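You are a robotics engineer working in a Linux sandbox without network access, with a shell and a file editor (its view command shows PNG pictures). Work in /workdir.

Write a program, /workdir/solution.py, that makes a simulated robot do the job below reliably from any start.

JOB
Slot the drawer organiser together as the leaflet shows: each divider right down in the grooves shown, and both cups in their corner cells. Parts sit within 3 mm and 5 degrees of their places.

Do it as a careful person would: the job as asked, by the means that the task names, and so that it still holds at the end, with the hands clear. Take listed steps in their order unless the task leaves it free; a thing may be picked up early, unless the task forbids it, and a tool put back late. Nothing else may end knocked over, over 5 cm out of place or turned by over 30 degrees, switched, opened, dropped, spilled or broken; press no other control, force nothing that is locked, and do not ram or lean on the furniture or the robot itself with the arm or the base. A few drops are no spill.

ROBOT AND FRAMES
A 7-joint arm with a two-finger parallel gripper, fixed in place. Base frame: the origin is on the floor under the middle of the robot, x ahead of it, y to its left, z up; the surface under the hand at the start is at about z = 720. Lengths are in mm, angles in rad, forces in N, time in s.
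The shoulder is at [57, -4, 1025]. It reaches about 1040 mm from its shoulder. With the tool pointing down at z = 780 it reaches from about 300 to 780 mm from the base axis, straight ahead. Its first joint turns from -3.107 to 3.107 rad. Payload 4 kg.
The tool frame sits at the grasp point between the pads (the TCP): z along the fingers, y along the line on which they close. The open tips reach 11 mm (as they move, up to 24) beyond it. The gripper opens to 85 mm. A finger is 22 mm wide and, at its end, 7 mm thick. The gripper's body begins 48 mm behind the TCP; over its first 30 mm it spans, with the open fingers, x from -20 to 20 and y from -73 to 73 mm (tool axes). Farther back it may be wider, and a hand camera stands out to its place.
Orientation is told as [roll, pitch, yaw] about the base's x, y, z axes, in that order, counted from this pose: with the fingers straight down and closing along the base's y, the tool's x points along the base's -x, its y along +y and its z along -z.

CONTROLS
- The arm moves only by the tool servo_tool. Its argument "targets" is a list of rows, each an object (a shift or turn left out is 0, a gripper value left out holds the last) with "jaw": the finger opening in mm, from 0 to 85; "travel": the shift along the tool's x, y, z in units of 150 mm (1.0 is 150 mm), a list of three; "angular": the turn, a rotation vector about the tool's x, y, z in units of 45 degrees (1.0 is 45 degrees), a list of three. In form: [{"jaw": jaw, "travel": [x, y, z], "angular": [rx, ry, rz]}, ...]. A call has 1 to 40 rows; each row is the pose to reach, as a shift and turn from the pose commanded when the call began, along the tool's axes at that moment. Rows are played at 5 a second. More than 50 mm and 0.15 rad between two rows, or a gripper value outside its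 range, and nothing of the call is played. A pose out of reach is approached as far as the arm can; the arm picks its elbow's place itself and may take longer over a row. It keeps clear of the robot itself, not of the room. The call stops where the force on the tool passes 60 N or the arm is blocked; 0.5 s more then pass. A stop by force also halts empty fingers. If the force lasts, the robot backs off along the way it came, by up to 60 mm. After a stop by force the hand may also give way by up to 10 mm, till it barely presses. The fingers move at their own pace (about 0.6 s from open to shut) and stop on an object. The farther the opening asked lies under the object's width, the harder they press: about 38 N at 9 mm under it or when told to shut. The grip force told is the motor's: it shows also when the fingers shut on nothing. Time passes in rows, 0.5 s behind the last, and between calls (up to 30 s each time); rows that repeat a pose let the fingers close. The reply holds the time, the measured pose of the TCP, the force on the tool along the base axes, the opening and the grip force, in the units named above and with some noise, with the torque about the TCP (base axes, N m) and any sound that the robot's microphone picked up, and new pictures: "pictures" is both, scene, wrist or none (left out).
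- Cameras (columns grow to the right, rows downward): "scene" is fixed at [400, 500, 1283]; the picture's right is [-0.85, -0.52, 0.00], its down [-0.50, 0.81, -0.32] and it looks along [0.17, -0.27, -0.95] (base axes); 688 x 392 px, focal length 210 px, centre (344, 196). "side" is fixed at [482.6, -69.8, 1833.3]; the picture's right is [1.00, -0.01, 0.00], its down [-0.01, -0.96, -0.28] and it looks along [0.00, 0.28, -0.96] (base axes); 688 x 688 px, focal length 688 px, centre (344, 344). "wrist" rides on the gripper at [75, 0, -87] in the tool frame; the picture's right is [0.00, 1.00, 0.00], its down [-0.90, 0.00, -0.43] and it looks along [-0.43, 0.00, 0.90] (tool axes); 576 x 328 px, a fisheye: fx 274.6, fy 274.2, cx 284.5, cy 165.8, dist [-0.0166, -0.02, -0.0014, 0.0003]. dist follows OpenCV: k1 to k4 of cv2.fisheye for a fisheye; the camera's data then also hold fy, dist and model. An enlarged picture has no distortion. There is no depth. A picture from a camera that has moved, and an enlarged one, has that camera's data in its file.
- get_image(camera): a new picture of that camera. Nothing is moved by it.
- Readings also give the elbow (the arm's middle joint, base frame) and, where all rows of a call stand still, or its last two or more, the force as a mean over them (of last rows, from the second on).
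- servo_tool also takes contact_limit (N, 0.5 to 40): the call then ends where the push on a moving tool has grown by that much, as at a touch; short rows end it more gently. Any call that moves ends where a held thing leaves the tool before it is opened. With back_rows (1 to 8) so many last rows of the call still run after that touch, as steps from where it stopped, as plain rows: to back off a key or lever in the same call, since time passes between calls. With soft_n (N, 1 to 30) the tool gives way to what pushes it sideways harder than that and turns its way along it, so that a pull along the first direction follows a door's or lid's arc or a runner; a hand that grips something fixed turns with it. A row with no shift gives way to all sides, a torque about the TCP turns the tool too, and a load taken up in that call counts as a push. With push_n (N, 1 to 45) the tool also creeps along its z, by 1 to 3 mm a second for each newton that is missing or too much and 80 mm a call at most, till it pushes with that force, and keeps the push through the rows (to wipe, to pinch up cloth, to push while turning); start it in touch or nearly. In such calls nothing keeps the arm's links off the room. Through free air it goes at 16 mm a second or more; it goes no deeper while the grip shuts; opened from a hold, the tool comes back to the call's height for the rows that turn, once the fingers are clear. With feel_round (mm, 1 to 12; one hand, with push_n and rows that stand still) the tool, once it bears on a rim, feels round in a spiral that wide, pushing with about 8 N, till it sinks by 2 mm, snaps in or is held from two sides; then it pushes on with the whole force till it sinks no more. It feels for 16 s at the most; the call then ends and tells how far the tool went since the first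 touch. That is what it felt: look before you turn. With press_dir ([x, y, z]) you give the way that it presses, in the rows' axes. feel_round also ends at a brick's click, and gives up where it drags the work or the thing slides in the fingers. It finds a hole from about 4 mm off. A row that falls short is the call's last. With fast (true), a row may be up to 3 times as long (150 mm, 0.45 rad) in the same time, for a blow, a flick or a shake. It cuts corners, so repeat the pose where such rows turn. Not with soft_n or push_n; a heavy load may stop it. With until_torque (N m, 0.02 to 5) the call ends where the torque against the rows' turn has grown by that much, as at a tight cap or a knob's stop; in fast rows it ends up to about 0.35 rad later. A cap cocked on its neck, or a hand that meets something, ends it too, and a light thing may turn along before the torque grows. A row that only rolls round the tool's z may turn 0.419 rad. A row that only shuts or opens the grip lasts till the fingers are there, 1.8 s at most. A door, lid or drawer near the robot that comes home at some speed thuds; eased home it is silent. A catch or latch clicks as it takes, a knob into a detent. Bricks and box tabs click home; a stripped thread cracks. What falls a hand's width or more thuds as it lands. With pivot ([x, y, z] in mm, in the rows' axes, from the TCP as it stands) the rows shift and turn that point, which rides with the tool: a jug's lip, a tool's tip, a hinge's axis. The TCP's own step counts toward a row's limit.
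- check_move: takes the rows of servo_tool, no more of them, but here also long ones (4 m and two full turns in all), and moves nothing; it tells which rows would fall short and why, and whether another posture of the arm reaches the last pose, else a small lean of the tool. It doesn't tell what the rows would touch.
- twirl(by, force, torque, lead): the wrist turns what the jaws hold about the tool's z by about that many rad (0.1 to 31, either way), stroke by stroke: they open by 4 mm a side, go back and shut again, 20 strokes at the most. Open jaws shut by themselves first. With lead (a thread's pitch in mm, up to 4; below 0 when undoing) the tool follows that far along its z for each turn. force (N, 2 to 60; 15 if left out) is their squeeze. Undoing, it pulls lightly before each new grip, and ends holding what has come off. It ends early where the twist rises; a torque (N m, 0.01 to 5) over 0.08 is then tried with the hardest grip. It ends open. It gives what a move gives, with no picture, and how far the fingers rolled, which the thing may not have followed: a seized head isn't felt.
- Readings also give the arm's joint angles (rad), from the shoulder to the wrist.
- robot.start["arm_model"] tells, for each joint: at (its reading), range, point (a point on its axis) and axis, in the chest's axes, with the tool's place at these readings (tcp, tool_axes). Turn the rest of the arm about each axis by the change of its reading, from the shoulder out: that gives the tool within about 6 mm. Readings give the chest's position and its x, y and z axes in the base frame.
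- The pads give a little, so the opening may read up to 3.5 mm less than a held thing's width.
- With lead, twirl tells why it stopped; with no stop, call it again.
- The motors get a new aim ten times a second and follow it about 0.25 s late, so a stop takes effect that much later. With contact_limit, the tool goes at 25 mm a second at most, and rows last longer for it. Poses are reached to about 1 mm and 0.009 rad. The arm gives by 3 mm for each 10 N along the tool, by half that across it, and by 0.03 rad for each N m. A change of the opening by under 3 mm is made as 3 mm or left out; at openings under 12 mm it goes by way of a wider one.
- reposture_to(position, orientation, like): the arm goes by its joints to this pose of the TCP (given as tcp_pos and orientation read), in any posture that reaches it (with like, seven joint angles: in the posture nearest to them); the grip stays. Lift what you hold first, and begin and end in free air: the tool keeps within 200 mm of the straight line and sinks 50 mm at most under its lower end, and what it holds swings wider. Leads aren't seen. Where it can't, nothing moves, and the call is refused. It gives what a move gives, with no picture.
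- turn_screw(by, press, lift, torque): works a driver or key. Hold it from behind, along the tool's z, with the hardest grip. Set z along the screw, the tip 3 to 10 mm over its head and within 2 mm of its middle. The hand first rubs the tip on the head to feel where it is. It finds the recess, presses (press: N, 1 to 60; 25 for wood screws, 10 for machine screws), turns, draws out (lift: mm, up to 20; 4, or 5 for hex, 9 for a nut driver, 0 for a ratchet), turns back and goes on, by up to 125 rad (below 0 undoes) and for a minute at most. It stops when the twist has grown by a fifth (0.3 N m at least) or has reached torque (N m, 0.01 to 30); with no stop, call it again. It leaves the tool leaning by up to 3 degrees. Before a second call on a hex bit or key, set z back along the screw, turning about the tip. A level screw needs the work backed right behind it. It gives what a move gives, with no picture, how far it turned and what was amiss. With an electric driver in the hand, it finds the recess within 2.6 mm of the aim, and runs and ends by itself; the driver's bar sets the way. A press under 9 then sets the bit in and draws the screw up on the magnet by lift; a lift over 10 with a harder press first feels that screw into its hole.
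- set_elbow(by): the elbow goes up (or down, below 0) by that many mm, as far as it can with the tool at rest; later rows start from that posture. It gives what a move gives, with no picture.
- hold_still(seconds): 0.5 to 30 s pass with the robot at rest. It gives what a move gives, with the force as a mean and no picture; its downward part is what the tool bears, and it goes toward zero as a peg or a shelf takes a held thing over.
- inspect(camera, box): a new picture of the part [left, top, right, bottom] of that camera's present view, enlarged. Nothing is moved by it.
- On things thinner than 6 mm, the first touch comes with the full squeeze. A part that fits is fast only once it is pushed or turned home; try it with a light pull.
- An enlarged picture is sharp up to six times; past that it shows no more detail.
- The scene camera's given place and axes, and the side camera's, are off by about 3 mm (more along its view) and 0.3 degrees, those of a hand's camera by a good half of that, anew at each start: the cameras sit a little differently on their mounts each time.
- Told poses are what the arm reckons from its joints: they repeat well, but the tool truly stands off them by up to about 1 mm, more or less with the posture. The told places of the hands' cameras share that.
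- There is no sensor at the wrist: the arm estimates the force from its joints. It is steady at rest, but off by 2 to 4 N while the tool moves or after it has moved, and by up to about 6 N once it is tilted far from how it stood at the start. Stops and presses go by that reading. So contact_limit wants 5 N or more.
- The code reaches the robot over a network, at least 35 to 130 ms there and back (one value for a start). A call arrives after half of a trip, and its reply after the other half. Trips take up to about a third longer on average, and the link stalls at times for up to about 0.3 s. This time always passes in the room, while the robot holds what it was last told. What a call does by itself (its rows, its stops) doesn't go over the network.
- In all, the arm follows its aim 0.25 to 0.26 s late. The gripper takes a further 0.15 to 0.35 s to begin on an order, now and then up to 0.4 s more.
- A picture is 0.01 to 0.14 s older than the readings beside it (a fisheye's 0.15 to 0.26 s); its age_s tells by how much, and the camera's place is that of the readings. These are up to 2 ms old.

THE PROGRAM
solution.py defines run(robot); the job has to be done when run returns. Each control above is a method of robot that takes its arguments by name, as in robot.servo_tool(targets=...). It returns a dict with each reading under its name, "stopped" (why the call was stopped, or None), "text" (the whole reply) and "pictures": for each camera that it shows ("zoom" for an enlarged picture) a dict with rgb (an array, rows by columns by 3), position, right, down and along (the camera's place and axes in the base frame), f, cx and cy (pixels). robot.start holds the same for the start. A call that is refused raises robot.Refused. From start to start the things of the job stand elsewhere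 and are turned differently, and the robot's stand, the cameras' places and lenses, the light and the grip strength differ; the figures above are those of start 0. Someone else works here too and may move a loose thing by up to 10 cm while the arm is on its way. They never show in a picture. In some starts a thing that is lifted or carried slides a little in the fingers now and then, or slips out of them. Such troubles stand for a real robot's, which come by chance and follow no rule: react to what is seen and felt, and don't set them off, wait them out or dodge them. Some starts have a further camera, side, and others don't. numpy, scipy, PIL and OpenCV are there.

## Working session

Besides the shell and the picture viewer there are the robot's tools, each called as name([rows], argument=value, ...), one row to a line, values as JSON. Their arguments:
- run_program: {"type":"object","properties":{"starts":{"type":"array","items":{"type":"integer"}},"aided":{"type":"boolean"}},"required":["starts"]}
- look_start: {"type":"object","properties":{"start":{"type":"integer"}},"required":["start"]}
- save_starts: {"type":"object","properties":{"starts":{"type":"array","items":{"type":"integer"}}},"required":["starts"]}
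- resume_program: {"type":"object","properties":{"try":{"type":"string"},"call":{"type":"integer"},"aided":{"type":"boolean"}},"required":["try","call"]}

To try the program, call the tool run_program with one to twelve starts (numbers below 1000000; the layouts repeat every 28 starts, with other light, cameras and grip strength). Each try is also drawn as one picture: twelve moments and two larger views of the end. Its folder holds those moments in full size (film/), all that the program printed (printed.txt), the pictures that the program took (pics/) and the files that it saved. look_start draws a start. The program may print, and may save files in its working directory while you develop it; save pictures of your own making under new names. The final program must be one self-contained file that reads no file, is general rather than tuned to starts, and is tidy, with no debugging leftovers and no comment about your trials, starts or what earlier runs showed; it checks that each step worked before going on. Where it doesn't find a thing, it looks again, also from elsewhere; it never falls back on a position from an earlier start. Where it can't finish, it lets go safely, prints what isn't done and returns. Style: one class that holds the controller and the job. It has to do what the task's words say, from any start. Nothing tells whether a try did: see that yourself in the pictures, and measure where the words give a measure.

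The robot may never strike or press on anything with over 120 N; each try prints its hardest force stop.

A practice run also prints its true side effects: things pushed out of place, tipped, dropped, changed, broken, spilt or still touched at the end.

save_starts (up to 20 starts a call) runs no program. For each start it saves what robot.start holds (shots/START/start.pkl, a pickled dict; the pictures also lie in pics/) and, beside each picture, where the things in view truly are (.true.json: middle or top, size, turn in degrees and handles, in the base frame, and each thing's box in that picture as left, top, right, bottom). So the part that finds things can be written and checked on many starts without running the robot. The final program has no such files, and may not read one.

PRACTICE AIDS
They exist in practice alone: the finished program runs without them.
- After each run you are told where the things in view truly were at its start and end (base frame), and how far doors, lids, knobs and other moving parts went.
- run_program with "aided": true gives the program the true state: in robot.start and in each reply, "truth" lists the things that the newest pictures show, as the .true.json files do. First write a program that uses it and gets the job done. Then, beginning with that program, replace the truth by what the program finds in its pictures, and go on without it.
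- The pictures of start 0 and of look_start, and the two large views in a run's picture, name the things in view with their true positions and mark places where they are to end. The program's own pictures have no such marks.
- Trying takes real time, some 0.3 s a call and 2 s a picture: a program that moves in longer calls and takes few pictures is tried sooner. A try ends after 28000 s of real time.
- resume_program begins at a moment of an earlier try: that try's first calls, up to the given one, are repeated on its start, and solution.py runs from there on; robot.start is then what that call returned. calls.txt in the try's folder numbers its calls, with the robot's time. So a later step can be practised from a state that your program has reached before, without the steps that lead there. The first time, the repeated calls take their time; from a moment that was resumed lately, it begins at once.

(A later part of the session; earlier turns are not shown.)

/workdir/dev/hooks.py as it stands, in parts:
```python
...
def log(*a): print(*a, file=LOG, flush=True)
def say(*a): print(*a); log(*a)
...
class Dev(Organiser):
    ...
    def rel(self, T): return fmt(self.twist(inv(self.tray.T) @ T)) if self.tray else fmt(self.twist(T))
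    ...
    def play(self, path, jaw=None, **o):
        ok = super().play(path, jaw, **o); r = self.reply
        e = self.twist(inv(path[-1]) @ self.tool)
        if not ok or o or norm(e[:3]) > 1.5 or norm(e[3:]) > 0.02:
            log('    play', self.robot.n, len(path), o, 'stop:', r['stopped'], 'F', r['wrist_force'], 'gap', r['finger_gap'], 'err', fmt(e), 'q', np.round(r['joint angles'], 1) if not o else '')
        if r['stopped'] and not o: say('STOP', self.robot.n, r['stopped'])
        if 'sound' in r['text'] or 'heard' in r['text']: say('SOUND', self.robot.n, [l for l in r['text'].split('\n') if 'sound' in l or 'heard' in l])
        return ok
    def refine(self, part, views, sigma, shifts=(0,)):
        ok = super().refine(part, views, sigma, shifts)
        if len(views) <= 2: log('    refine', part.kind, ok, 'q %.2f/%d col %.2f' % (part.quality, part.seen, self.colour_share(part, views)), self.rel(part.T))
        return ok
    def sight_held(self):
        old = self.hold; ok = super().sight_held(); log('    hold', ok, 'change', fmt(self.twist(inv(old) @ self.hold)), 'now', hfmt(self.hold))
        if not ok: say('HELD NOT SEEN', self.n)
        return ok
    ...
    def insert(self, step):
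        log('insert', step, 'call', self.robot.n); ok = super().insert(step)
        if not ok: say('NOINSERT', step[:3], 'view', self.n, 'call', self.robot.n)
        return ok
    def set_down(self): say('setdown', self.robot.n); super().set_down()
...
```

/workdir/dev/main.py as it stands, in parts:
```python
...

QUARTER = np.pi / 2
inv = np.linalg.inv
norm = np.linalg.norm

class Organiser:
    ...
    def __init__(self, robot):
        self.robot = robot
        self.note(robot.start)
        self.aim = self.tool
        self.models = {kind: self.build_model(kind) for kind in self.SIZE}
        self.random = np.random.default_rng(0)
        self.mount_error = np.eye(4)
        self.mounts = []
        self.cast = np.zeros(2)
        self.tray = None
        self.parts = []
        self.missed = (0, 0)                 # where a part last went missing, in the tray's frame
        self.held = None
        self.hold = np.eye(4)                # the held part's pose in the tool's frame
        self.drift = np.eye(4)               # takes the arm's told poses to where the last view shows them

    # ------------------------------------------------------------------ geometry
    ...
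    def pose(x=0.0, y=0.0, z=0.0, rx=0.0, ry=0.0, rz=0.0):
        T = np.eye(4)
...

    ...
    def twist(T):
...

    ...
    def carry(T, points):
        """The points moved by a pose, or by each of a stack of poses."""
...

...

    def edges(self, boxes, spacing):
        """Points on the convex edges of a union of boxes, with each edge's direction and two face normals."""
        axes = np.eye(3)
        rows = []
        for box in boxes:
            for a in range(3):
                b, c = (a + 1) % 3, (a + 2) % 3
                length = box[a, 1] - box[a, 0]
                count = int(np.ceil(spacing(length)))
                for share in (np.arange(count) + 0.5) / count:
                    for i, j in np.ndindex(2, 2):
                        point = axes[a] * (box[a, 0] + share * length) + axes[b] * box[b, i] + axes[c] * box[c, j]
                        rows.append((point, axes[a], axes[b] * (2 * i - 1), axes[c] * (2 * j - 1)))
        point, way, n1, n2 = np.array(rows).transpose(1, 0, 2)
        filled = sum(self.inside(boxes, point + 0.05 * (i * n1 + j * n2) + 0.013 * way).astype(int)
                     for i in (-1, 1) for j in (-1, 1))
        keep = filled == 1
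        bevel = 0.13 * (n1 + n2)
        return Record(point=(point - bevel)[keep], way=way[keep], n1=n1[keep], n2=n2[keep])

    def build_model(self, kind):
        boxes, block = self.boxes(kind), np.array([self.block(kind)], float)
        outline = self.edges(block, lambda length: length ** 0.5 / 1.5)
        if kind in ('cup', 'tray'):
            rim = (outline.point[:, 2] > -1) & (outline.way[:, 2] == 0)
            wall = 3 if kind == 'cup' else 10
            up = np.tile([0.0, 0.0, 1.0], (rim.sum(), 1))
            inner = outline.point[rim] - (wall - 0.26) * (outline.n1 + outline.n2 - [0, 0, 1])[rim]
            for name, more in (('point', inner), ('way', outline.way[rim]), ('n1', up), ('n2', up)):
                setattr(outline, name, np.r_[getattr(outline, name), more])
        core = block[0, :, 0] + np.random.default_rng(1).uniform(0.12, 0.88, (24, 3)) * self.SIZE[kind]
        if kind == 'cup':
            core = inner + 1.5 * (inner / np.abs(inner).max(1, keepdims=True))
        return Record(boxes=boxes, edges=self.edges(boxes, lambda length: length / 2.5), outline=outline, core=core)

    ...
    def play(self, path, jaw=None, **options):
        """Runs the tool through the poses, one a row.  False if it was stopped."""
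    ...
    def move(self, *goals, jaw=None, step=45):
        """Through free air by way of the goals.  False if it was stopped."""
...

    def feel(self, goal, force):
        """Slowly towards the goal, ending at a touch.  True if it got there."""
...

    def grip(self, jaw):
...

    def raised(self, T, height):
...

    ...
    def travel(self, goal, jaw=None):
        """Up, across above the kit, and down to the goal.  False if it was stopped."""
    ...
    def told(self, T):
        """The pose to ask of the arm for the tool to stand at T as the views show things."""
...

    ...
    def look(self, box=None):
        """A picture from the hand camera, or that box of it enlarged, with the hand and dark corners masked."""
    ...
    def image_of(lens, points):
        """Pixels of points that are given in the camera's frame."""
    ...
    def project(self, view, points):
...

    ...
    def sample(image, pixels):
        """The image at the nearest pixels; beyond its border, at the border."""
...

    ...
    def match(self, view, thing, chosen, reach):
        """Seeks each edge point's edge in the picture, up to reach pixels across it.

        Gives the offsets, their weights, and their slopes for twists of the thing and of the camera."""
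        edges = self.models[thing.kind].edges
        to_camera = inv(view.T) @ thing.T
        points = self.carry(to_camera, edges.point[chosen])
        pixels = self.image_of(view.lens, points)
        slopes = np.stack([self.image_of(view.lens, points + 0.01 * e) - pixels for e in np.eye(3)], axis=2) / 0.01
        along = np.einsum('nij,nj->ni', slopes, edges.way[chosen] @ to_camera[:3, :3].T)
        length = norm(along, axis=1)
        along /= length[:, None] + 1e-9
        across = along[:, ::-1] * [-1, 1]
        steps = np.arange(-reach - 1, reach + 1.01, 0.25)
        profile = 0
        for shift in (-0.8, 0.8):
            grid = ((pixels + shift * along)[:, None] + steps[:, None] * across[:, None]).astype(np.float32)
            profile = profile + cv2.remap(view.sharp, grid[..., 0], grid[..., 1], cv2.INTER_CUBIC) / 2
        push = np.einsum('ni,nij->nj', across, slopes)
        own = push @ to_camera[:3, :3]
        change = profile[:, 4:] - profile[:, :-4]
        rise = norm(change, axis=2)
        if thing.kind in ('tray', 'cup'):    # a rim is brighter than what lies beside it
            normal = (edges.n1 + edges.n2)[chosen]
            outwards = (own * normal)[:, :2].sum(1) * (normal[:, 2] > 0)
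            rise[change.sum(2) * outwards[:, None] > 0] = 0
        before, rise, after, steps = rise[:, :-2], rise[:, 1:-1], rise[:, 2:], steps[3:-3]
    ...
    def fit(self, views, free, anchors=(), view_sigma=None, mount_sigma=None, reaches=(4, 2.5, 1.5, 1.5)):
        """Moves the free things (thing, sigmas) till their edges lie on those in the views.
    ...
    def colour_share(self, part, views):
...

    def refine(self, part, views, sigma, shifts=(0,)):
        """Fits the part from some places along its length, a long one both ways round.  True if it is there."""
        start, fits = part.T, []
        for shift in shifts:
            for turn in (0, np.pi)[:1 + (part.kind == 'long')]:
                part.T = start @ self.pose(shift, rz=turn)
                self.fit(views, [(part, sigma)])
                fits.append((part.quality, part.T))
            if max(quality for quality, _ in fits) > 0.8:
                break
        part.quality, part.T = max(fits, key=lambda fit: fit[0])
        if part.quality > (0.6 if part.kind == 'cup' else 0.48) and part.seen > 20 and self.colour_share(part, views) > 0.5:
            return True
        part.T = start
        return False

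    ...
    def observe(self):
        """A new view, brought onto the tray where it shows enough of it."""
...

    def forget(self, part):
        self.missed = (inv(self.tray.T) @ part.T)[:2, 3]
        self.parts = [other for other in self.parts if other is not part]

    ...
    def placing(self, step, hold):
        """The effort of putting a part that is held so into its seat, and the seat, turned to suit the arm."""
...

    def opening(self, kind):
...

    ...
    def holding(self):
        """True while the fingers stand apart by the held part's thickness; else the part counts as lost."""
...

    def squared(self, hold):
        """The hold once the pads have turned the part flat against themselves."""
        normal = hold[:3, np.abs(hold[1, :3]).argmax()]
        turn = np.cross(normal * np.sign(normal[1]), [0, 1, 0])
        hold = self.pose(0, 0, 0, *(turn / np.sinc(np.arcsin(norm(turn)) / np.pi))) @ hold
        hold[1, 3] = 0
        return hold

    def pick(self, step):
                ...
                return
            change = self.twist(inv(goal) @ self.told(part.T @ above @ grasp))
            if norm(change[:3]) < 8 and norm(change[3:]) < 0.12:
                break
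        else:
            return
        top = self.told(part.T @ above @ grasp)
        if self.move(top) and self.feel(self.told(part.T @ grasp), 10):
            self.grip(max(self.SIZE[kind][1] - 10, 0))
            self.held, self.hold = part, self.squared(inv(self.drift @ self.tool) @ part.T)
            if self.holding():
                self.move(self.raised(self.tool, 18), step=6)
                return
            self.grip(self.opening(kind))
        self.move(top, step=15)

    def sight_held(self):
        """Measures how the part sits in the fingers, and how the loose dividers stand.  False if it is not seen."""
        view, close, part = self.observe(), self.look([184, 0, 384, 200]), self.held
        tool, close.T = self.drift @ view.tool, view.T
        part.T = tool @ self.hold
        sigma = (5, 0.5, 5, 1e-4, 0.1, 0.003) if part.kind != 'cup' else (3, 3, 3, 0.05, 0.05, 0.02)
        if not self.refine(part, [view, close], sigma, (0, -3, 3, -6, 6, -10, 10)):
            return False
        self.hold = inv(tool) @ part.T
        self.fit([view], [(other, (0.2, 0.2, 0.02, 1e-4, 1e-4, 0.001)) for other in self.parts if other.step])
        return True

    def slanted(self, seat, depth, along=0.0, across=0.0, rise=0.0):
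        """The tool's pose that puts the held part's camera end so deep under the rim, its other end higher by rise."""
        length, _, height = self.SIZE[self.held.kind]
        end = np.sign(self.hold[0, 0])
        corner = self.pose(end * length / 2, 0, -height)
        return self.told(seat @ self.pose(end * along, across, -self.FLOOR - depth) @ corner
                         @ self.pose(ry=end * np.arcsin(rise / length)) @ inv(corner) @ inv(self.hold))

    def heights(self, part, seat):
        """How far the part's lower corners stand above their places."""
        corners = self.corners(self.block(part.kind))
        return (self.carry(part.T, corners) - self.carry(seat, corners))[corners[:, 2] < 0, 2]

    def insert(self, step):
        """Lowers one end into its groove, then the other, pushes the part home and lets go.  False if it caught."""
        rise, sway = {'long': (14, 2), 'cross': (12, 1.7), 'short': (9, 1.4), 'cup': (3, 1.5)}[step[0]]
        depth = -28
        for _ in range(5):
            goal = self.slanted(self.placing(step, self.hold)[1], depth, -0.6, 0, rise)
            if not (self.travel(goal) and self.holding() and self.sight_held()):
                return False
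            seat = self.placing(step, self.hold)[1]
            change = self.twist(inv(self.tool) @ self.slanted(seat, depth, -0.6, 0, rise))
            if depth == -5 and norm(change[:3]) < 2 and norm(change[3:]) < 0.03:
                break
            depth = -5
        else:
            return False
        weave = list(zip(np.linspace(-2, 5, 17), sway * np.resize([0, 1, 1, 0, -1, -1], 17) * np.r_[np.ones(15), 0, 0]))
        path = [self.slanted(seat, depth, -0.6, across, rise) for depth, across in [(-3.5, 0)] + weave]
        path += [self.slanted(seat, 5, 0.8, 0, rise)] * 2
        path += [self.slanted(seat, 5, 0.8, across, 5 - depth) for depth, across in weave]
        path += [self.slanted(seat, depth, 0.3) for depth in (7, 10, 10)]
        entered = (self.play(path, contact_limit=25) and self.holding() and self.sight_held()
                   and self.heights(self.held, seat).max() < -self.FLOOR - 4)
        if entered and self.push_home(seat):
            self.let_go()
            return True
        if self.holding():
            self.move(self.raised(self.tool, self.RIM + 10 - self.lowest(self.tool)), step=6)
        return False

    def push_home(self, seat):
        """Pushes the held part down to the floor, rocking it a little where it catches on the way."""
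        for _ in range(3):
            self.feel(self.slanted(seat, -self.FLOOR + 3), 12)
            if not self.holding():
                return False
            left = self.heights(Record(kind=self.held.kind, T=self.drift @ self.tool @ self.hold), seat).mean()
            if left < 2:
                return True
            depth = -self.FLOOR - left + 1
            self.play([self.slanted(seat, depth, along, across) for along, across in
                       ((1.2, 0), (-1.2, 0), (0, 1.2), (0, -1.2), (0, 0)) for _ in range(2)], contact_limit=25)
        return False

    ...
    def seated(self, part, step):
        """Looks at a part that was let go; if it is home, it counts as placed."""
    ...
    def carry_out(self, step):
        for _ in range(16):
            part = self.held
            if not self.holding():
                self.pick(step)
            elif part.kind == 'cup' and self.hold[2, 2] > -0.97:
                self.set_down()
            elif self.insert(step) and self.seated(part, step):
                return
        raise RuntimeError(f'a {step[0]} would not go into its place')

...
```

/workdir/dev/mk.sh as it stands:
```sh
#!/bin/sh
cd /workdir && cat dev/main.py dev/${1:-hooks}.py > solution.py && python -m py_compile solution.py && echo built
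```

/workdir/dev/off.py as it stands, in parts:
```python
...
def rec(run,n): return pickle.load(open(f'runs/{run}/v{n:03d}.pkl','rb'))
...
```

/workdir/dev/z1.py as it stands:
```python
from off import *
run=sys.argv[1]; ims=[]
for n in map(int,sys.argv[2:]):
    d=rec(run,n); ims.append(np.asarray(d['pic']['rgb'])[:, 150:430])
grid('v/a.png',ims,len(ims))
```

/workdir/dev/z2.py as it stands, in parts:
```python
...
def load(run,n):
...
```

View /workdir/v/a.png

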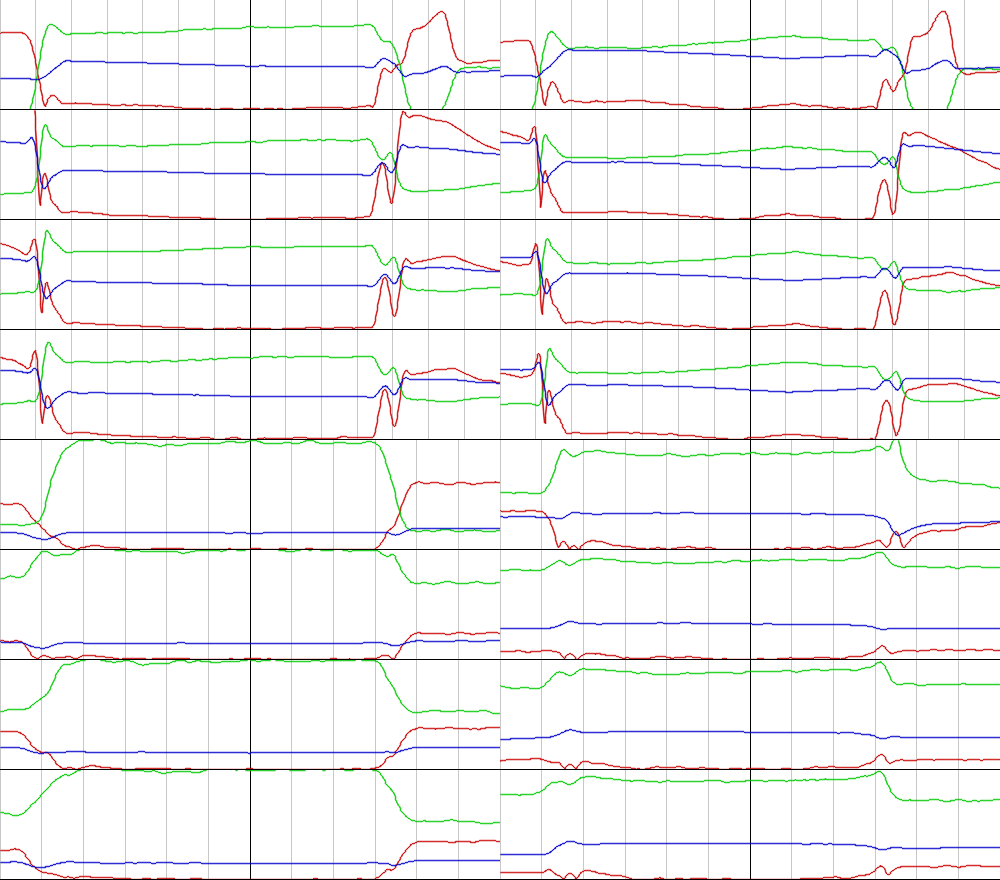

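```bash
cd /workdir; export OMP_NUM_THREADS=1 OPENBLAS_NUM_THREADS=1; python dev/z1.py 012_start114 78 80 86 14;  sed -n 153,175p runs/012_start114/log.txt | cut -c1-150
```

```text
  picked True 8.1 [-12.3 0.0 3.3 | -0.0 0.3 -0.00]
insert ('cross', 50.2, 0, 1.5707963267948966) call 167
  view 79 call 170 tool [51.0 14.2 75.1 | -3.1 -2.8 -89.65] trayq 0.91/864 drift [0.3 -1.0 0.1 | 0.1 -0.0 0.01]
    refine cross True q 0.68/198 col 0.94 [50.5 2.1 72.7 | -2.2 2.5 90.22]
    hold True change [0.1 -0.5 0.2 | 0.0 -0.5 -0.06] now [-12.2 0.5 3.1 | 0.0 0.7 0.06]
  view 81 call 173 tool [51.5 14.6 53.2 | -2.9 -3.4 -90.20] trayq 0.88/787 drift [-0.2 -0.9 0.1 | 0.1 -0.0 0.03]
    refine cross True q 0.74/194 col 0.94 [51.3 2.0 53.6 | -3.1 2.7 89.70]
    hold True change [-0.2 -0.2 2.7 | 0.0 0.4 0.07] now [-12.4 0.7 0.3 | -0.0 0.3 -0.01]
  view 83 call 176 tool [50.3 14.8 50.9 | -3.4 -3.4 -89.70] trayq 0.85/691 drift [-0.0 -1.0 0.2 | 0.0 -0.0 -0.00]
    refine cross True q 0.74/190 col 0.94 [50.2 2.4 51.5 | -3.2 3.3 90.26]
    hold True change [0.0 -0.1 0.2 | -0.0 0.1 0.04] now [-12.4 0.8 0.1 | -0.0 0.2 -0.05]
    play 179 40 {'contact_limit': 25} stop: None F [-4.0, -1.8, 3.3] gap 8.1 err [-0.8 0.1 -0.5 | -0.2 0.4 0.18] q 
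  view 85 call 180 tool [51.1 11.8 31.0 | 0.3 0.0 -90.21] trayq 0.80/726 drift [-0.1 -1.2 0.1 | 0.1 -0.0 0.01]
    refine cross True q 0.81/208 col 0.94 [50.6 -0.7 31.0 | 0.3 -0.6 89.77]
    hold True change [-0.1 0.1 0.3 | 0.0 -0.2 -0.06] now [-12.4 0.7 -0.1 | -0.0 0.3 0.01]
    play 182 9 {'contact_limit': 12} stop: stopped in row 9: the force on the tool changed by as much as was asked; the commanded pose now lies on the
    play 183 10 {'contact_limit': 25} stop: None F [-5.1, -4.1, 4.2] gap 8.1 err [-0.2 0.2 -1.0 | 0.1 0.0 -0.16] q 
    play 184 2 {'contact_limit': 12} stop: None F [-8.5, -6.9, 11.4] gap 8.1 err [-0.1 0.2 -5.6 | 0.1 -0.1 -0.16] q 
    play 185 10 {'contact_limit': 25} stop: None F [-6.0, -3.3, 5.7] gap 8.1 err [0.0 0.1 -1.0 | 0.1 -0.2 -0.16] q 
    play 186 2 {'contact_limit': 12} stop: None F [-7.3, -4.7, 10.1] gap 8.1 err [0.0 0.1 -5.5 | 0.1 -0.2 -0.16] q 
    play 187 10 {'contact_limit': 25} stop: None F [-4.7, -4.6, 3.7] gap 8.1 err [0.0 -0.1 -1.0 | 0.1 -0.2 -0.16] q 
    play 188 13 {} stop: None F [0.2, -0.6, -0.6] gap 8.1 err [1.4 -1.4 0.7 | 0.0 0.1 -0.00] q [ 0.7  0.9  0.1  1.2 -0.1  1.1  0.2]
NOINSERT ('cross', 50.2, 0) view 86 call 188
```

View /workdir/v/a.png

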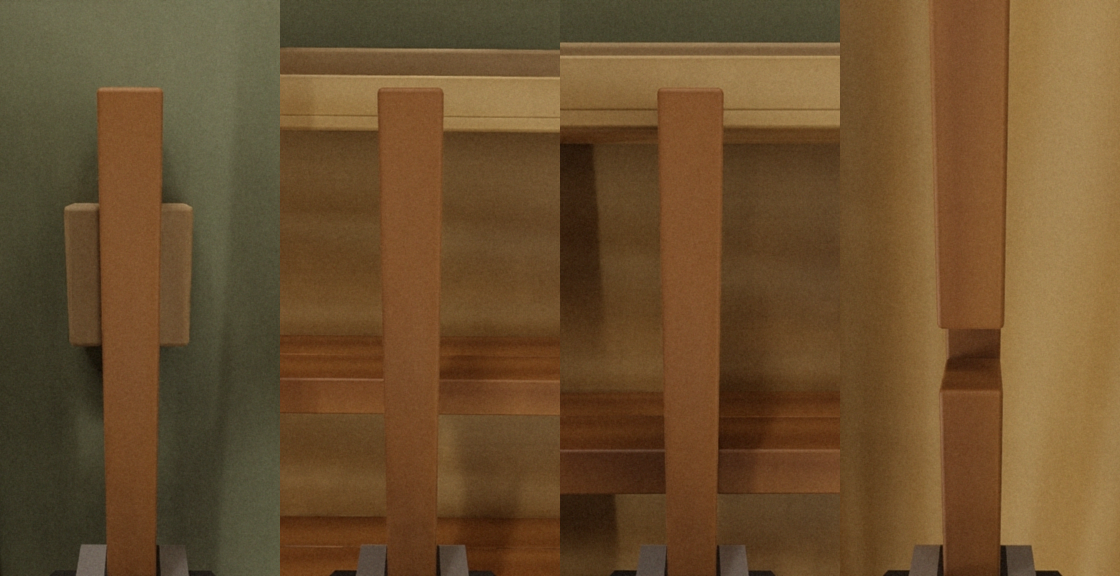

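```bash
cd /workdir; export OMP_NUM_THREADS=1 OPENBLAS_NUM_THREADS=1; python - <<'EOF'
s=open('dev/main.py').read()
def rep(a,b):
    global s
    assert s.count(a)==1,a
    s=s.replace(a,b)
rep('''        profile = 0
        for shift in (-0.8, 0.8):
            grid = ((pixels + shift * along)[:, None] + steps[:, None] * across[:, None]).astype(np.float32)
            profile = profile + cv2.remap(view.sharp, grid[..., 0], grid[..., 1], cv2.INTER_CUBIC) / 2
''','''
        def scan(image, shifts):
            grids = [(pixels + shift * along)[:, None] + steps[:, None] * across[:, None] for shift in shifts]
            return np.mean([cv2.remap(image, grid.astype(np.float32), None, cv2.INTER_CUBIC) for grid in grids], axis=0)

        profile = scan(view.sharp, (-0.8, 0.8))
        if thing is self.held and thing.kind != 'cup':   # its rounded sides are shaded: only the hue tells their end
            sides = edges.way[chosen, 0] != 0
            profile[sides] = 300 * scan(view.tint, np.linspace(-1, 1, 5) * view.lens['f'] / 100)[sides][..., :1]
''')
rep('''        bevel = 0.13 * (n1 + n2)
        return Record(point=(point - bevel)[keep]''','''        return Record(point=(point - bevel * (n1 + n2))[keep]''')
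rep('def edges(self, boxes, spacing):','def edges(self, boxes, spacing, bevel=0.13):')
rep('''edges=self.edges(boxes, lambda length: length / 2.5), outline''','''edges=self.edges(boxes, lambda length: length / 2.5, BEVEL if kind not in ('tray','cup') else 0.13), outline''')
rep('QUARTER = np.pi / 2\n','QUARTER = np.pi / 2\nBEVEL = 0.0\n')
open('dev/main.py','w').write(s)
EOF
cat > dev/z4.py <<'EOF'
from z2 import *
def hfmt(h):
    if h[0, 0] < 0: h = h @ Organiser.pose(rz=np.pi)
    t=Organiser.twist(h @ Organiser.pose(rx=np.pi)); return np.r_[t[:3],np.degrees(t[4:])]
def pair(run,n):
    o,z,d=load(run,n); o.robot.pic=rec(run,n-1)['pic']; v=o.look(); v.T=z.T=d['drift']@v.T; o.drift=d['drift']; return o,v,z,d
if __name__=='__main__':
  for run,n0,ns in (('012_start113',10,range(10,101,6)),('012_start114',10,range(10,60,6)),('012_start114',78,range(78,195,8))):
    h0=rec(run,n0)['hold']; print(run,hfmt(h0))
    for n in ns:
        o,v,z,d=pair(run,n)
        if not d['box']: continue
        p=o.held or min(o.parts,key=lambda p:norm(p.T[:3,3]-(v.tool@h0)[:3,3])); o.held=p
        tool=o.drift@v.tool; out=[]
        for vs in ([v],[z],[v,z]):
            p.T=tool@h0; o.fit(vs,[(p,(5,1,5,1e-4,0.1,0.003))],reaches=(6,4,2.5,2.5)); out.append('%s %.2f'%((hfmt(inv(tool)@p.T)-hfmt(h0))[:4].round(1),p.quality))
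        print(n,*out,sep=' | ')
EOF
python dev/z4.py
```

```text
012_start113 [0.31 0.   9.24 0.04 0.  ]
10 | [ 0.6  0.7 -2.8  2.3] 0.56 | [-0.2  0.9 -2.2  0. ] 0.58 | [-0.1  0.9 -2.6 -0.1] 0.55
16 | [-0.9  0.7  0.7 -1.7] 0.91 | [-0.7  0.8 -0.7 -0.7] 0.67 | [-0.7  0.8 -0.5 -0.7] 0.67
22 | [-0.8  0.7  0.5 -2. ] 0.88 | [-0.7  0.9 -0.4 -0.7] 0.67 | [-0.6  0.8 -0.2 -0.7] 0.64
28 | [-0.8  0.7  0.8 -2.2] 0.81 | [-0.6  0.9 -0.4 -1.1] 0.67 | [-0.6  0.9 -0.2 -1.2] 0.65
34 | [-0.8  0.7  0.6 -2. ] 0.80 | [-0.6  0.9 -0.6 -1.2] 0.67 | [-0.6  0.9 -0.3 -1.1] 0.68
40 | [-0.2  0.8  1.4 -3.1] 0.86 | [-0.1  0.9 -0.5 -3.8] 0.67 | [-0.1  0.9 -0.3 -3.7] 0.68
46 | [-0.2  0.8  1.6 -3.4] 0.79 | [-0.   1.  -0.5 -4.2] 0.65 | [-0.   0.9 -0.3 -4.2] 0.69
52 | [-0.2  0.9  2.6 -4.7] 0.78 | [ 0.2  1.  -0.3 -5.3] 0.65 | [ 0.2  1.  -0.  -5.2] 0.63
58 | [ 0.1  0.8  2.4 -5.5] 0.77 | [ 0.3  1.  -0.3 -6.2] 0.62 | [ 0.4  0.9 -0.1 -6.3] 0.64
64 | [ 0.2  0.9  2.6 -5.9] 0.82 | [-0.1  1.   0.2 -6.7] 0.80 | [ 0.5  1.  -0.2 -7.3] 0.68
70 | [ 0.5  0.9  2.7 -6.9] 0.78 | [ 0.1  1.   0.3 -7.6] 0.80 | [ 0.6  1.  -0.1 -8.3] 0.65
76 | [-0.1  0.8  2.3 -5.7] 0.73 | [-0.3  1.  -0.1 -6.2] 0.80 | [ 0.3  1.  -0.4 -6.8] 0.70
82 | [ 0.   0.8  2.7 -5.5] 0.72 | [ 0.3  1.  -0.5 -7. ] 0.62 | [ 0.3  1.  -0.2 -6.8] 0.66
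88 | [ 0.5  0.8  2.8 -7.5] 0.80 | [ 0.3  1.   0.2 -9.1] 0.80 | [  0.9   1.   -0.8 -10.4] 0.66
94 | [ 1.2  0.8  3.8 -8.9] 0.66 | [  0.4   1.    2.1 -10.3] 0.57 | [  0.6   1.    1.8 -11. ] 0.61
100 | [ 1.1  0.8  4.  -9. ] 0.61 | [  0.4   1.    2.7 -10.2] 0.62 | [  0.6   1.    1.9 -11.3] 0.62
012_start114 [ 0.69  0.   10.91  0.28  0.  ]
10 | [-1.4  0.8 -1.  -0.7] 0.67 | [-0.5  0.7 -3.3  0.2] 0.53 | [-0.9  0.7 -2.7  0.5] 0.59
16 | [-2.5  0.5  2.2 -2.6] 0.74 | [-1.6  0.6 -0.8 -0. ] 0.63 | [-1.6  0.6 -0.7 -0.4] 0.66
22 | [-1.3  0.6  2.3 -1.4] 0.67 | [-2.   0.7 -1.1  1.8] 0.71 | [-2.2  0.7 -0.7  1.7] 0.67
28 | [-1.8  0.6  1.8  0.5] 0.66 | [ 0.9  0.6 -0.9  4.1] 0.36 | [-2.5  0.6 -0.7  3.7] 0.64
34 | [-3.   0.8  2.3 -1.1] 0.81 | [-2.1  0.7 -1.1  0.4] 0.66 | [-2.2  0.7 -0.7  0.3] 0.70
40 | [-1.1  0.6  2.1 -1. ] 0.58 | [ 1.   0.6 -0.9  2.9] 0.38 | [-2.7  0.6 -0.4  2.7] 0.65
46 | [-2.2  0.6  1.6  1.6] 0.66 | [-1.1  0.6 -0.7  5.6] 0.39 | [-3.   0.6 -0.6  5. ] 0.70
52 | [-2.4  0.6  1.7  1.6] 0.68 | [-1.2  0.6 -0.8  5.5] 0.31 | [-3.   0.6 -0.6  5. ] 0.72
58 | [-2.2  0.7  1.   2.9] 0.54 | [ 0.8  0.6 -1.5  7.1] 0.30 | [-3.3  0.6 -0.9  7.3] 0.45
012_start114 [-12.29   0.     3.27   0.26  -0.  ]
78 | [-0.6  0.5 -4.3  1.2] 0.83 | [-0.1  0.7 -3.  -0.5] 0.72 | [-0.2  0.7 -3.8 -0.4] 0.73
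86 | [-0.3  0.6 -0.3  2.3] 0.72 | [-0.   0.7 -1.4 -0.2] 0.79 | [-0.1  0.7 -1.4 -0.1] 0.74
94 | [-0.3  0.5  0.8  4.7] 0.62 | [-0.5  0.7  0.1  3.5] 0.62 | [-0.5  0.6  0.6  3.8] 0.49
102 | [-0.5  0.5 -1.3  3.6] 0.62 | [-0.5  0.7  0.5  4. ] 0.66 | [-0.5  0.7 -0.   3.7] 0.59
110 | [-0.5  0.5 -0.8  4.6] 0.62 | [-0.5  0.7  0.7  4. ] 0.70 | [-0.5  0.7  0.4  3.8] 0.62
118 | [-1.   0.6  0.1  4.7] 0.57 | [-0.7  0.7 -0.4  3.3] 0.67 | [-1.   0.7 -0.5  3.2] 0.60
126 | [-0.2  0.7 -1.7  7.1] 0.41 | [-0.   0.8  1.7  9.3] 0.47 | [0.1 0.7 1.7 9.4] 0.40
134 | [-0.3  0.6 -1.9  6.5] 0.40 | [-0.3  0.8  0.4  8.2] 0.38 | [-0.1  0.7  0.6  8.4] 0.38
142 | [0.2 0.7 0.2 1.4] 0.73 | [ 0.6  0.8 -0.1 -1.2] 0.78 | [ 0.6  0.8  0.1 -1. ] 0.78
150 | [-1.3  0.7 -0.2  5.5] 0.60 | [-1.   0.7 -0.1  3.8] 0.44 | [-1.4  0.7 -1.8  2.7] 0.64
158 | [-0.5  0.6 -1.8  6.9] 0.39 | [-0.1  0.8  1.5  9.5] 0.50 | [-0.1  0.8  2.2  9.9] 0.33
166 | [ 0.7  0.7  0.2 -1.2] 0.71 | [ 0.8  0.8 -0.1 -2.4] 0.80 | [ 0.8  0.8 -0.4 -2.6] 0.76
174 | [-1.5  0.6 -1.9  3.4] 0.54 | [-1.1  0.8 -1.   2.8] 0.53 | [-1.3  0.8 -1.8  2.3] 0.54
182 | [-0.6  0.6 -0.8  5.8] 0.40 | [-0.7  0.8  1.9 10. ] 0.39 | [-0.1  0.8  2.2 10.2] 0.38
190 | [-0.3  0.7 -1.3  8.2] 0.49 | [-0.4  0.8  1.1 10.1] 0.38 | [ 0.2  0.8  1.7 10.7] 0.39
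```

```bash
cd /workdir; export OMP_NUM_THREADS=1 OPENBLAS_NUM_THREADS=1; python - <<'EOF'
s=open('dev/main.py').read()
def rep(a,b):
    global s
    assert s.count(a)==1,a
    s=s.replace(a,b)
rep('QUARTER = np.pi / 2\nBEVEL = 0.0\n','QUARTER = np.pi / 2\n')
rep('''        return Record(boxes=boxes, edges=self.edges(boxes, lambda length: length / 2.5, BEVEL if kind not in ('tray','cup') else 0.13), outline=outline, core=core)''',
'''        edges = self.edges(boxes, lambda length: length / 2.5, 0.13 if kind in ('cup', 'tray') else 0.04)
        return Record(boxes=boxes, edges=edges, outline=outline, core=core)''')
rep('''        slopes = np.stack([self.image_of(view.lens, points + 0.01 * e) - pixels for e in np.eye(3)], axis=2) / 0.01
''','''        zoom = view.lens['f'] / 275
        slopes = np.stack([self.image_of(view.lens, points + 0.01 * e) - pixels for e in np.eye(3)], axis=2) / 0.01 / zoom
''')
rep('''[(pixels + shift * along)[:, None] + steps[:, None] * across[:, None] for shift in shifts]''','''[pixels[:, None] + zoom * (shift * along[:, None] + steps[:, None] * across[:, None]) for shift in shifts]''')
rep('''np.linspace(-1, 1, 5) * view.lens['f'] / 100)''','''(-3, -1.5, 0, 1.5, 3))''')
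rep('''                fits.append((part.quality, part.T))
''','''                fits.append((part.quality - 0.1 * self.overhang(part, views[0]), part.T))
''')
rep('''    def refine(self, part''','''    def overhang(self, part, view):
        """How many mm of a held divider's supposed top have another hue than the rest."""
        if part is not self.held or part.kind not in ('cross', 'short'):
            return 0
        line = np.outer(np.arange(self.SIZE[part.kind][0] / 2 - 1, 0, -1), [np.sign(self.hold[0, 0]), 0, 0])
        pixels = self.project(view, self.carry(part.T, line))
        hues = self.sample(view.tint, pixels)[self.sample(view.usable, pixels) > 0, 0]
        return (np.abs(hues - np.median(hues[-10:])) > 0.12).sum() if len(hues) else 0

    def refine(self, part''')
a=s.index('    def sight_held('); b=s.index('    def slanted(')
s=s[:a]+'''    def sight_held(self):
        """Measures how the part sits in the fingers and how the loose dividers stand.  False if it has slid.

        A divider shows only its top, which tells height and pitch poorly: small changes of these are not believed."""
        view, part = self.observe(), self.held
        tool = self.drift @ view.tool
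        part.T = before = tool @ self.hold
        self.fit([view], [(other, (0.2, 0.2, 0.02, 1e-4, 1e-4, 0.001)) for other in self.parts if other.step])
        if part.kind == 'cup':
            steady = self.refine(part, [view], (3, 3, 3, 0.05, 0.05, 0.02), (0, -4, 4))
        else:
            close = self.look([184, 0, 384, 200])
            close.T = view.T
            seen = self.refine(part, [close], (5, 0.5, 5, 1e-4, 0.1, 0.003), (0, -2, 2, -4, 4, -6, 6, -8, 8, -11, 11))
            change = self.twist(inv(before) @ part.T)
            steady = seen and abs(change[2]) < 4 and abs(change[4]) < 0.04
            if steady:
                part.T = before @ self.pose(*change[:2])
                self.fit([close], [(part, (2, 0.5, 1e-3, 1e-5, 1e-5, 0.003))])
        self.hold = inv(tool) @ part.T
        return steady

    def regrip(self, step):
        """Stands the divider on the tray's rim, lets it settle between loose fingers and grips it as at first."""
        kind, x, y, _ = step
        wall = (0, np.sign(y) * 100) if kind == 'long' else (np.sign(x) * 176, 0)
        place = self.placing(step, self.first_hold)[1]
        place[:3, 3] = (self.tray.T @ self.pose(*wall, 40))[:3, 3]
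        if not (self.travel(self.told(self.raised(place, 20) @ inv(self.hold))) and self.holding()):
            return
        self.sight_held()
        self.move(self.told(self.raised(place, 12) @ inv(self.hold)), step=10)
        if self.feel(self.told(self.raised(place, -12) @ inv(self.hold)), 8) or not self.holding():
            return
        self.grip(self.SIZE[kind][1] + 4)
        self.move(self.told(place @ inv(self.first_hold)), step=6)
        self.shut_on(self.held, place)

'''+s[b:]
rep('''            self.grip(max(self.SIZE[kind][1] - 10, 0))
            self.held, self.hold = part, self.squared(inv(self.drift @ self.tool) @ part.T)
            if self.holding():
                self.move(self.raised(self.tool, 18), step=6)
                return
            self.grip(self.opening(kind))
        self.move(top, step=15)
''','''            self.first_hold = inv(grasp)
            self.shut_on(part, part.T)
        else:
            self.move(top, step=15)
''')
rep('''    def squared(self, hold):
        """The hold once the pads have turned the part flat against themselves."""
        normal = hold[:3, np.abs(hold[1, :3]).argmax()]
        turn = np.cross(normal * np.sign(normal[1]), [0, 1, 0])
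        hold = self.pose(0, 0, 0, *(turn / np.sinc(np.arcsin(norm(turn)) / np.pi))) @ hold
        hold[1, 3] = 0
        return hold
''','''    def shut_on(self, part, T):
        """Grips the part that stands at T, which turns it flat against the pads, and lifts it a little."""
        self.grip(max(self.SIZE[part.kind][1] - 10, 0))
        hold = inv(self.drift @ self.tool) @ T
        normal = hold[:3, np.abs(hold[1, :3]).argmax()]
        turn = np.cross(normal * np.sign(normal[1]), [0, 1, 0])
        self.held, self.hold = part, self.pose(0, 0, 0, *(turn / np.sinc(np.arcsin(norm(turn)) / np.pi))) @ hold
        self.hold[1, 3] = 0
        if not self.holding():
            self.grip(self.opening(part.kind))
        self.move(self.raised(self.tool, 18), step=6)
''')
rep('''        self.hold = np.eye(4)                # the held part's pose in the tool's frame
''','''        self.hold = np.eye(4)                # the held part's pose in the tool's frame
        self.first_hold = np.eye(4)          # the same, as it was planned
''')
rep('''        entered = (self.play(path, contact_limit=25) and self.holding() and self.sight_held()
                   and self.heights(self.held, seat).max() < -self.FLOOR - 4)
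        if entered and self.push_home(seat):
''','''        if self.play(path, contact_limit=25) and self.push_home(seat):
''')
rep('''            if left < 2:
                return True
''','''            if left < 4.5:
                return True
''')
rep('''            elif self.insert(step) and self.seated(part, step):
                return
''','''            elif self.insert(step):
                if self.seated(part, step):
                    return
            elif self.holding() and part.kind != 'cup':
                self.regrip(step)
''')
rep('''            self.feel(self.slanted(seat, -self.FLOOR + 3), 12)''','''            self.feel(self.slanted(seat, -self.FLOOR + 4), 12)''')
open('dev/main.py','w').write(s)
h=open('dev/hooks.py').read()
a=h.index('    def squared('); b=h.index('    def forget(')
h=h[:a]+'''    def regrip(self, step):
        say('REGRIP', step[:3], 'call', self.robot.n, hfmt(self.hold)); super().regrip(step); log('  regripped', hfmt(self.hold))
    def push_home(self, seat):
        ok = super().push_home(seat)
        if self.held: log('    home', ok, self.heights(Record(kind=self.held.kind, T=self.drift @ self.tool @ self.hold), seat), 'seat', self.rel(seat))
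        return ok
'''+h[b:]
h=h.replace("if not ok: say('HELD NOT SEEN', self.n)","if not ok: say('SLID', self.n, hfmt(self.hold))")
h=h.replace("""self.colour_share(part, views)), self.rel(part.T))""","""self.colour_share(part, views)), self.rel(part.T), hfmt(inv(self.drift @ self.tool) @ part.T) if part is self.held else '')""")
h=h.replace("'stop:', r['stopped']","'stop:', r['stopped'] and r['stopped'][:40]")
h=h.replace("    def insert(self, step):\n","    fails = 0\n    def insert(self, step):\n").replace("""        if not ok: say('NOINSERT', step[:3], 'view', self.n, 'call', self.robot.n)
""","""        if not ok: say('NOINSERT', step[:3], 'view', self.n, 'call', self.robot.n); self.fails += 1
        if self.fails > 7: raise RuntimeError('dev: too many')
""")
open('dev/hooks.py','w').write(h)
EOF
sh dev/mk.sh; sed -i 's/for vs in (\[v\],\[z\],\[v,z\])/for vs in ([z],)/; s/reaches=(6,4,2.5,2.5)/reaches=(4,2.5,1.5,1.5)/' dev/z4.py; python dev/z4.py | awk 'NR%2==1 || NR<4'
```

```text
built
012_start113 [0.31 0.   9.24 0.04 0.  ]
10 | [-0.1  0.9 -2.4  0.3] 0.94
16 | [-0.4  0.8 -1.6 -0.5] 1.00
28 | [-0.2  0.9 -1.5 -1. ] 0.97
40 | [ 0.2  1.  -1.4 -3.5] 0.95
52 | [ 0.5  1.  -1.2 -5. ] 0.95
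64 | [ 0.8  1.  -1.1 -6.8] 0.87
76 | [ 0.6  1.  -1.2 -6.2] 0.92
88 | [ 0.4  1.  -0.1 -8.1] 0.80
100 | [ -0.8   1.    1.2 -10. ] 0.61
10 | [ 1.3  0.7 -2.8  0.8] 0.64
22 | [-1.9  0.7 -1.2  2.4] 0.96
34 | [-2.1  0.9  0.8  2.2] 0.90
46 | [-2.1  0.7  0.1  2.5] 0.81
58 | [-2.8  0.8  0.3  4.8] 0.80
78 | [-0.2  0.7 -2.9  0.5] 1.00
94 | [-0.6  0.7 -0.7  3.6] 0.87
110 | [-0.5  0.7 -0.2  4.1] 0.88
126 | [-0.1  0.8  0.3  9. ] 0.76
142 | [ 0.4  0.8 -0.5 -0.6] 0.98
158 | [-0.2  0.8  0.1  9.1] 0.65
174 | [-1.5  0.8 -1.3  3.6] 0.87
190 | [-0.7  0.8 -0.9  9.4] 0.75
```

run_program(starts=[113,114], aided=true)

```text
start 113: the program ran to its end; ended at 458 s after 245 calls; force stops 0; side effects: none; picture: runs/013_start113/film.png
truly, at the start (base frame, mm): long divider middle [368.0, 241.0, 752.0], turned -45.0 degrees; cross divider middle [302.0, 497.0, 752.0], turned -45.0 degrees; square cup middle [285.0, 653.0, 759.0], turned 108.0 degrees; long divider middle [558.0, 431.0, 752.0], turned -45.0 degrees; cross divider middle [624.0, 175.0, 752.0], turned -45.0 degrees; square cup middle [750.0, 134.0, 759.0], turned -45.0 degrees; short divider middle [308.0, 576.0, 752.0], turned -45.0 degrees; short divider middle [226.0, 495.0, 752.0], turned -45.0 degrees; short divider middle [704.0, 180.0, 752.0], turned -45.0 degrees; short divider middle [622.0, 99.0, 752.0], turned -45.0 degrees; short divider middle [661.0, 60.0, 752.0], turned -45.0 degrees; bamboo drawer tray middle [463.0, 336.0, 754.0], turned -45.0 degrees; organiser kit board middle [463.0, 336.0, 732.0], turned -45.0 degrees
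truly, at the end (base frame, mm): long divider middle [441.0, 313.0, 757.0], turned -45.0 degrees; cross divider middle [544.0, 258.0, 757.0], turned -45.0 degrees; square cup middle [520.0, 189.0, 764.0], turned 45.0 degrees; long divider middle [488.0, 360.0, 757.0], turned -45.0 degrees; cross divider middle [500.0, 301.0, 757.0], turned -45.0 degrees; square cup middle [613.0, 282.0, 764.0], turned -45.0 degrees; short divider middle [430.0, 464.0, 757.0], turned -45.0 degrees; short divider middle [469.0, 425.0, 757.0], turned -45.0 degrees; short divider middle [507.0, 387.0, 757.0], turned -45.0 degrees; short divider middle [422.0, 379.0, 757.0], turned -44.0 degrees; short divider middle [337.0, 371.0, 757.0], turned -45.0 degrees; bamboo drawer tray middle [464.0, 336.0, 754.0], turned -45.0 degrees; organiser kit board middle [463.0, 336.0, 732.0], turned -45.0 degrees; organiser leaflet middle [704.0, 540.0, 853.0], turned -46.0 degrees
truly, parts that move: vice handle turns from 0 (shut) to 4900 (open) degrees: 0 at the start, 0 to 0 on the way, 0 at the end; vice jaw slides from -2 (shut) to 55 (open) mm: -2 at the start, -2 to -2 on the way, -2 at the end
placed 11 views 69 real 260

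start 114: the program ran to its end; ended at 639 s after 353 calls; force stops 0; side effects: organiser cup1 is still touched; picture: runs/013_start114/film.png
truly, at the start (base frame, mm): long divider middle [404.0, 276.0, 752.0], turned -45.0 degrees; cross divider middle [337.0, 532.0, 752.0], turned -45.0 degrees; square cup middle [242.0, 704.0, 754.0], turned 91.0 degrees; long divider middle [593.0, 466.0, 752.0], turned -45.0 degrees; cross divider middle [660.0, 210.0, 752.0], turned -45.0 degrees; square cup middle [785.0, 170.0, 759.0], turned -45.0 degrees; short divider middle [343.0, 612.0, 752.0], turned -45.0 degrees; short divider middle [262.0, 530.0, 752.0], turned -45.0 degrees; short divider middle [739.0, 216.0, 752.0], turned -45.0 degrees; short divider middle [658.0, 134.0, 752.0], turned -45.0 degrees; short divider middle [697.0, 95.0, 752.0], turned -45.0 degrees; bamboo drawer tray middle [499.0, 371.0, 754.0], turned -45.0 degrees; organiser kit board middle [499.0, 371.0, 732.0], turned -45.0 degrees
truly, at the end (base frame, mm): long divider middle [477.0, 348.0, 757.0], turned -45.0 degrees; cross divider middle [579.0, 293.0, 757.0], turned -45.0 degrees; square cup middle [556.0, 225.0, 813.0], turned 45.0 degrees; long divider middle [523.0, 395.0, 757.0], turned -45.0 degrees; cross divider middle [535.0, 337.0, 757.0], turned -45.0 degrees; square cup middle [648.0, 318.0, 764.0], turned -45.0 degrees; short divider middle [465.0, 500.0, 757.0], turned -45.0 degrees; short divider middle [504.0, 461.0, 757.0], turned -45.0 degrees; short divider middle [543.0, 422.0, 757.0], turned -45.0 degrees; short divider middle [457.0, 414.0, 757.0], turned -45.0 degrees; short divider middle [372.0, 407.0, 757.0], turned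 -45.0 degrees; bamboo drawer tray middle [500.0, 371.0, 754.0], turned -45.0 degrees; organiser kit board middle [499.0, 371.0, 732.0], turned -45.0 degrees; organiser leaflet middle [705.0, 613.0, 853.0], turned -53.0 degrees; orange t-shirt middle [866.0, -50.0, 764.0], its own corners (two of the hem, then the upper outer ends) [[805.0, -122.0, 723.0], [860.0, -30.0, 722.0], [900.0, -198.0, 732.0], [775.0, -56.0, 721.0]], the middle of its top edge [966.0, 5.0, 725.0], 12% lying open
truly, parts that move: vice handle turns from 0 (shut) to 4900 (open) degrees: 0 at the start, 0 to 0 on the way, 0 at the end; vice jaw slides from -2 (shut) to 55 (open) mm: -2 at the start, -2 to -2 on the way, -2 at the end
SLID 18 [-0.8 1.0 12.3 | 0.0 2.4 -0.22]
NOINSERT ('long', 0, -33) view 18 call 49
REGRIP ('long', 0, -33) call 49 [-0.8 1.0 12.3 | 0.0 2.4 -0.22]
NOINSERT ('cross', 112.1, 0) view 36 call 117
REGRIP ('cross', 112.1, 0) call 117 [-13.0 1.0 2.4 | 0.0 -0.2 -0.00]
SLID 38 [-16.2 0.9 -0.1 | 0.0 7.9 -0.02]
NOINSERT ('cup', 143.1, -66) view 80 call 288
NOINSERT ('cup', 143.1, -66) view 82 call 301
NOINSERT ('cup', 143.1, -66) view 84 call 314
NOINSERT ('cup', 143.1, -66) view 86 call 327
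NOINSERT ('cup', 143.1, -66) view 88 call 340
NOINSERT ('cup', 143.1, -66) view 90 call 353
Traceback (most recent call last):
  File "solution.py", line 1056, in run
    try: o.work()
         ~~~~~~^^
  File "solution.py", line 978, in work
    self.carry_out(step)
    ~~~~~~~~~~~~~~^^^^^^
  File "solution.py", line 967, in carry_out
    elif self.insert(step):
         ~~~~~~~~~~~^^^^^^
  File "solution.py", line 1042, in insert
    if self.fails > 7: raise RuntimeError('dev: too many')
                       ^^^^^^^^^^^^^^^^^^^^^^^^^^^^^^^^^^^
RuntimeError: dev: too many

placed 10 views 90 real 413
```

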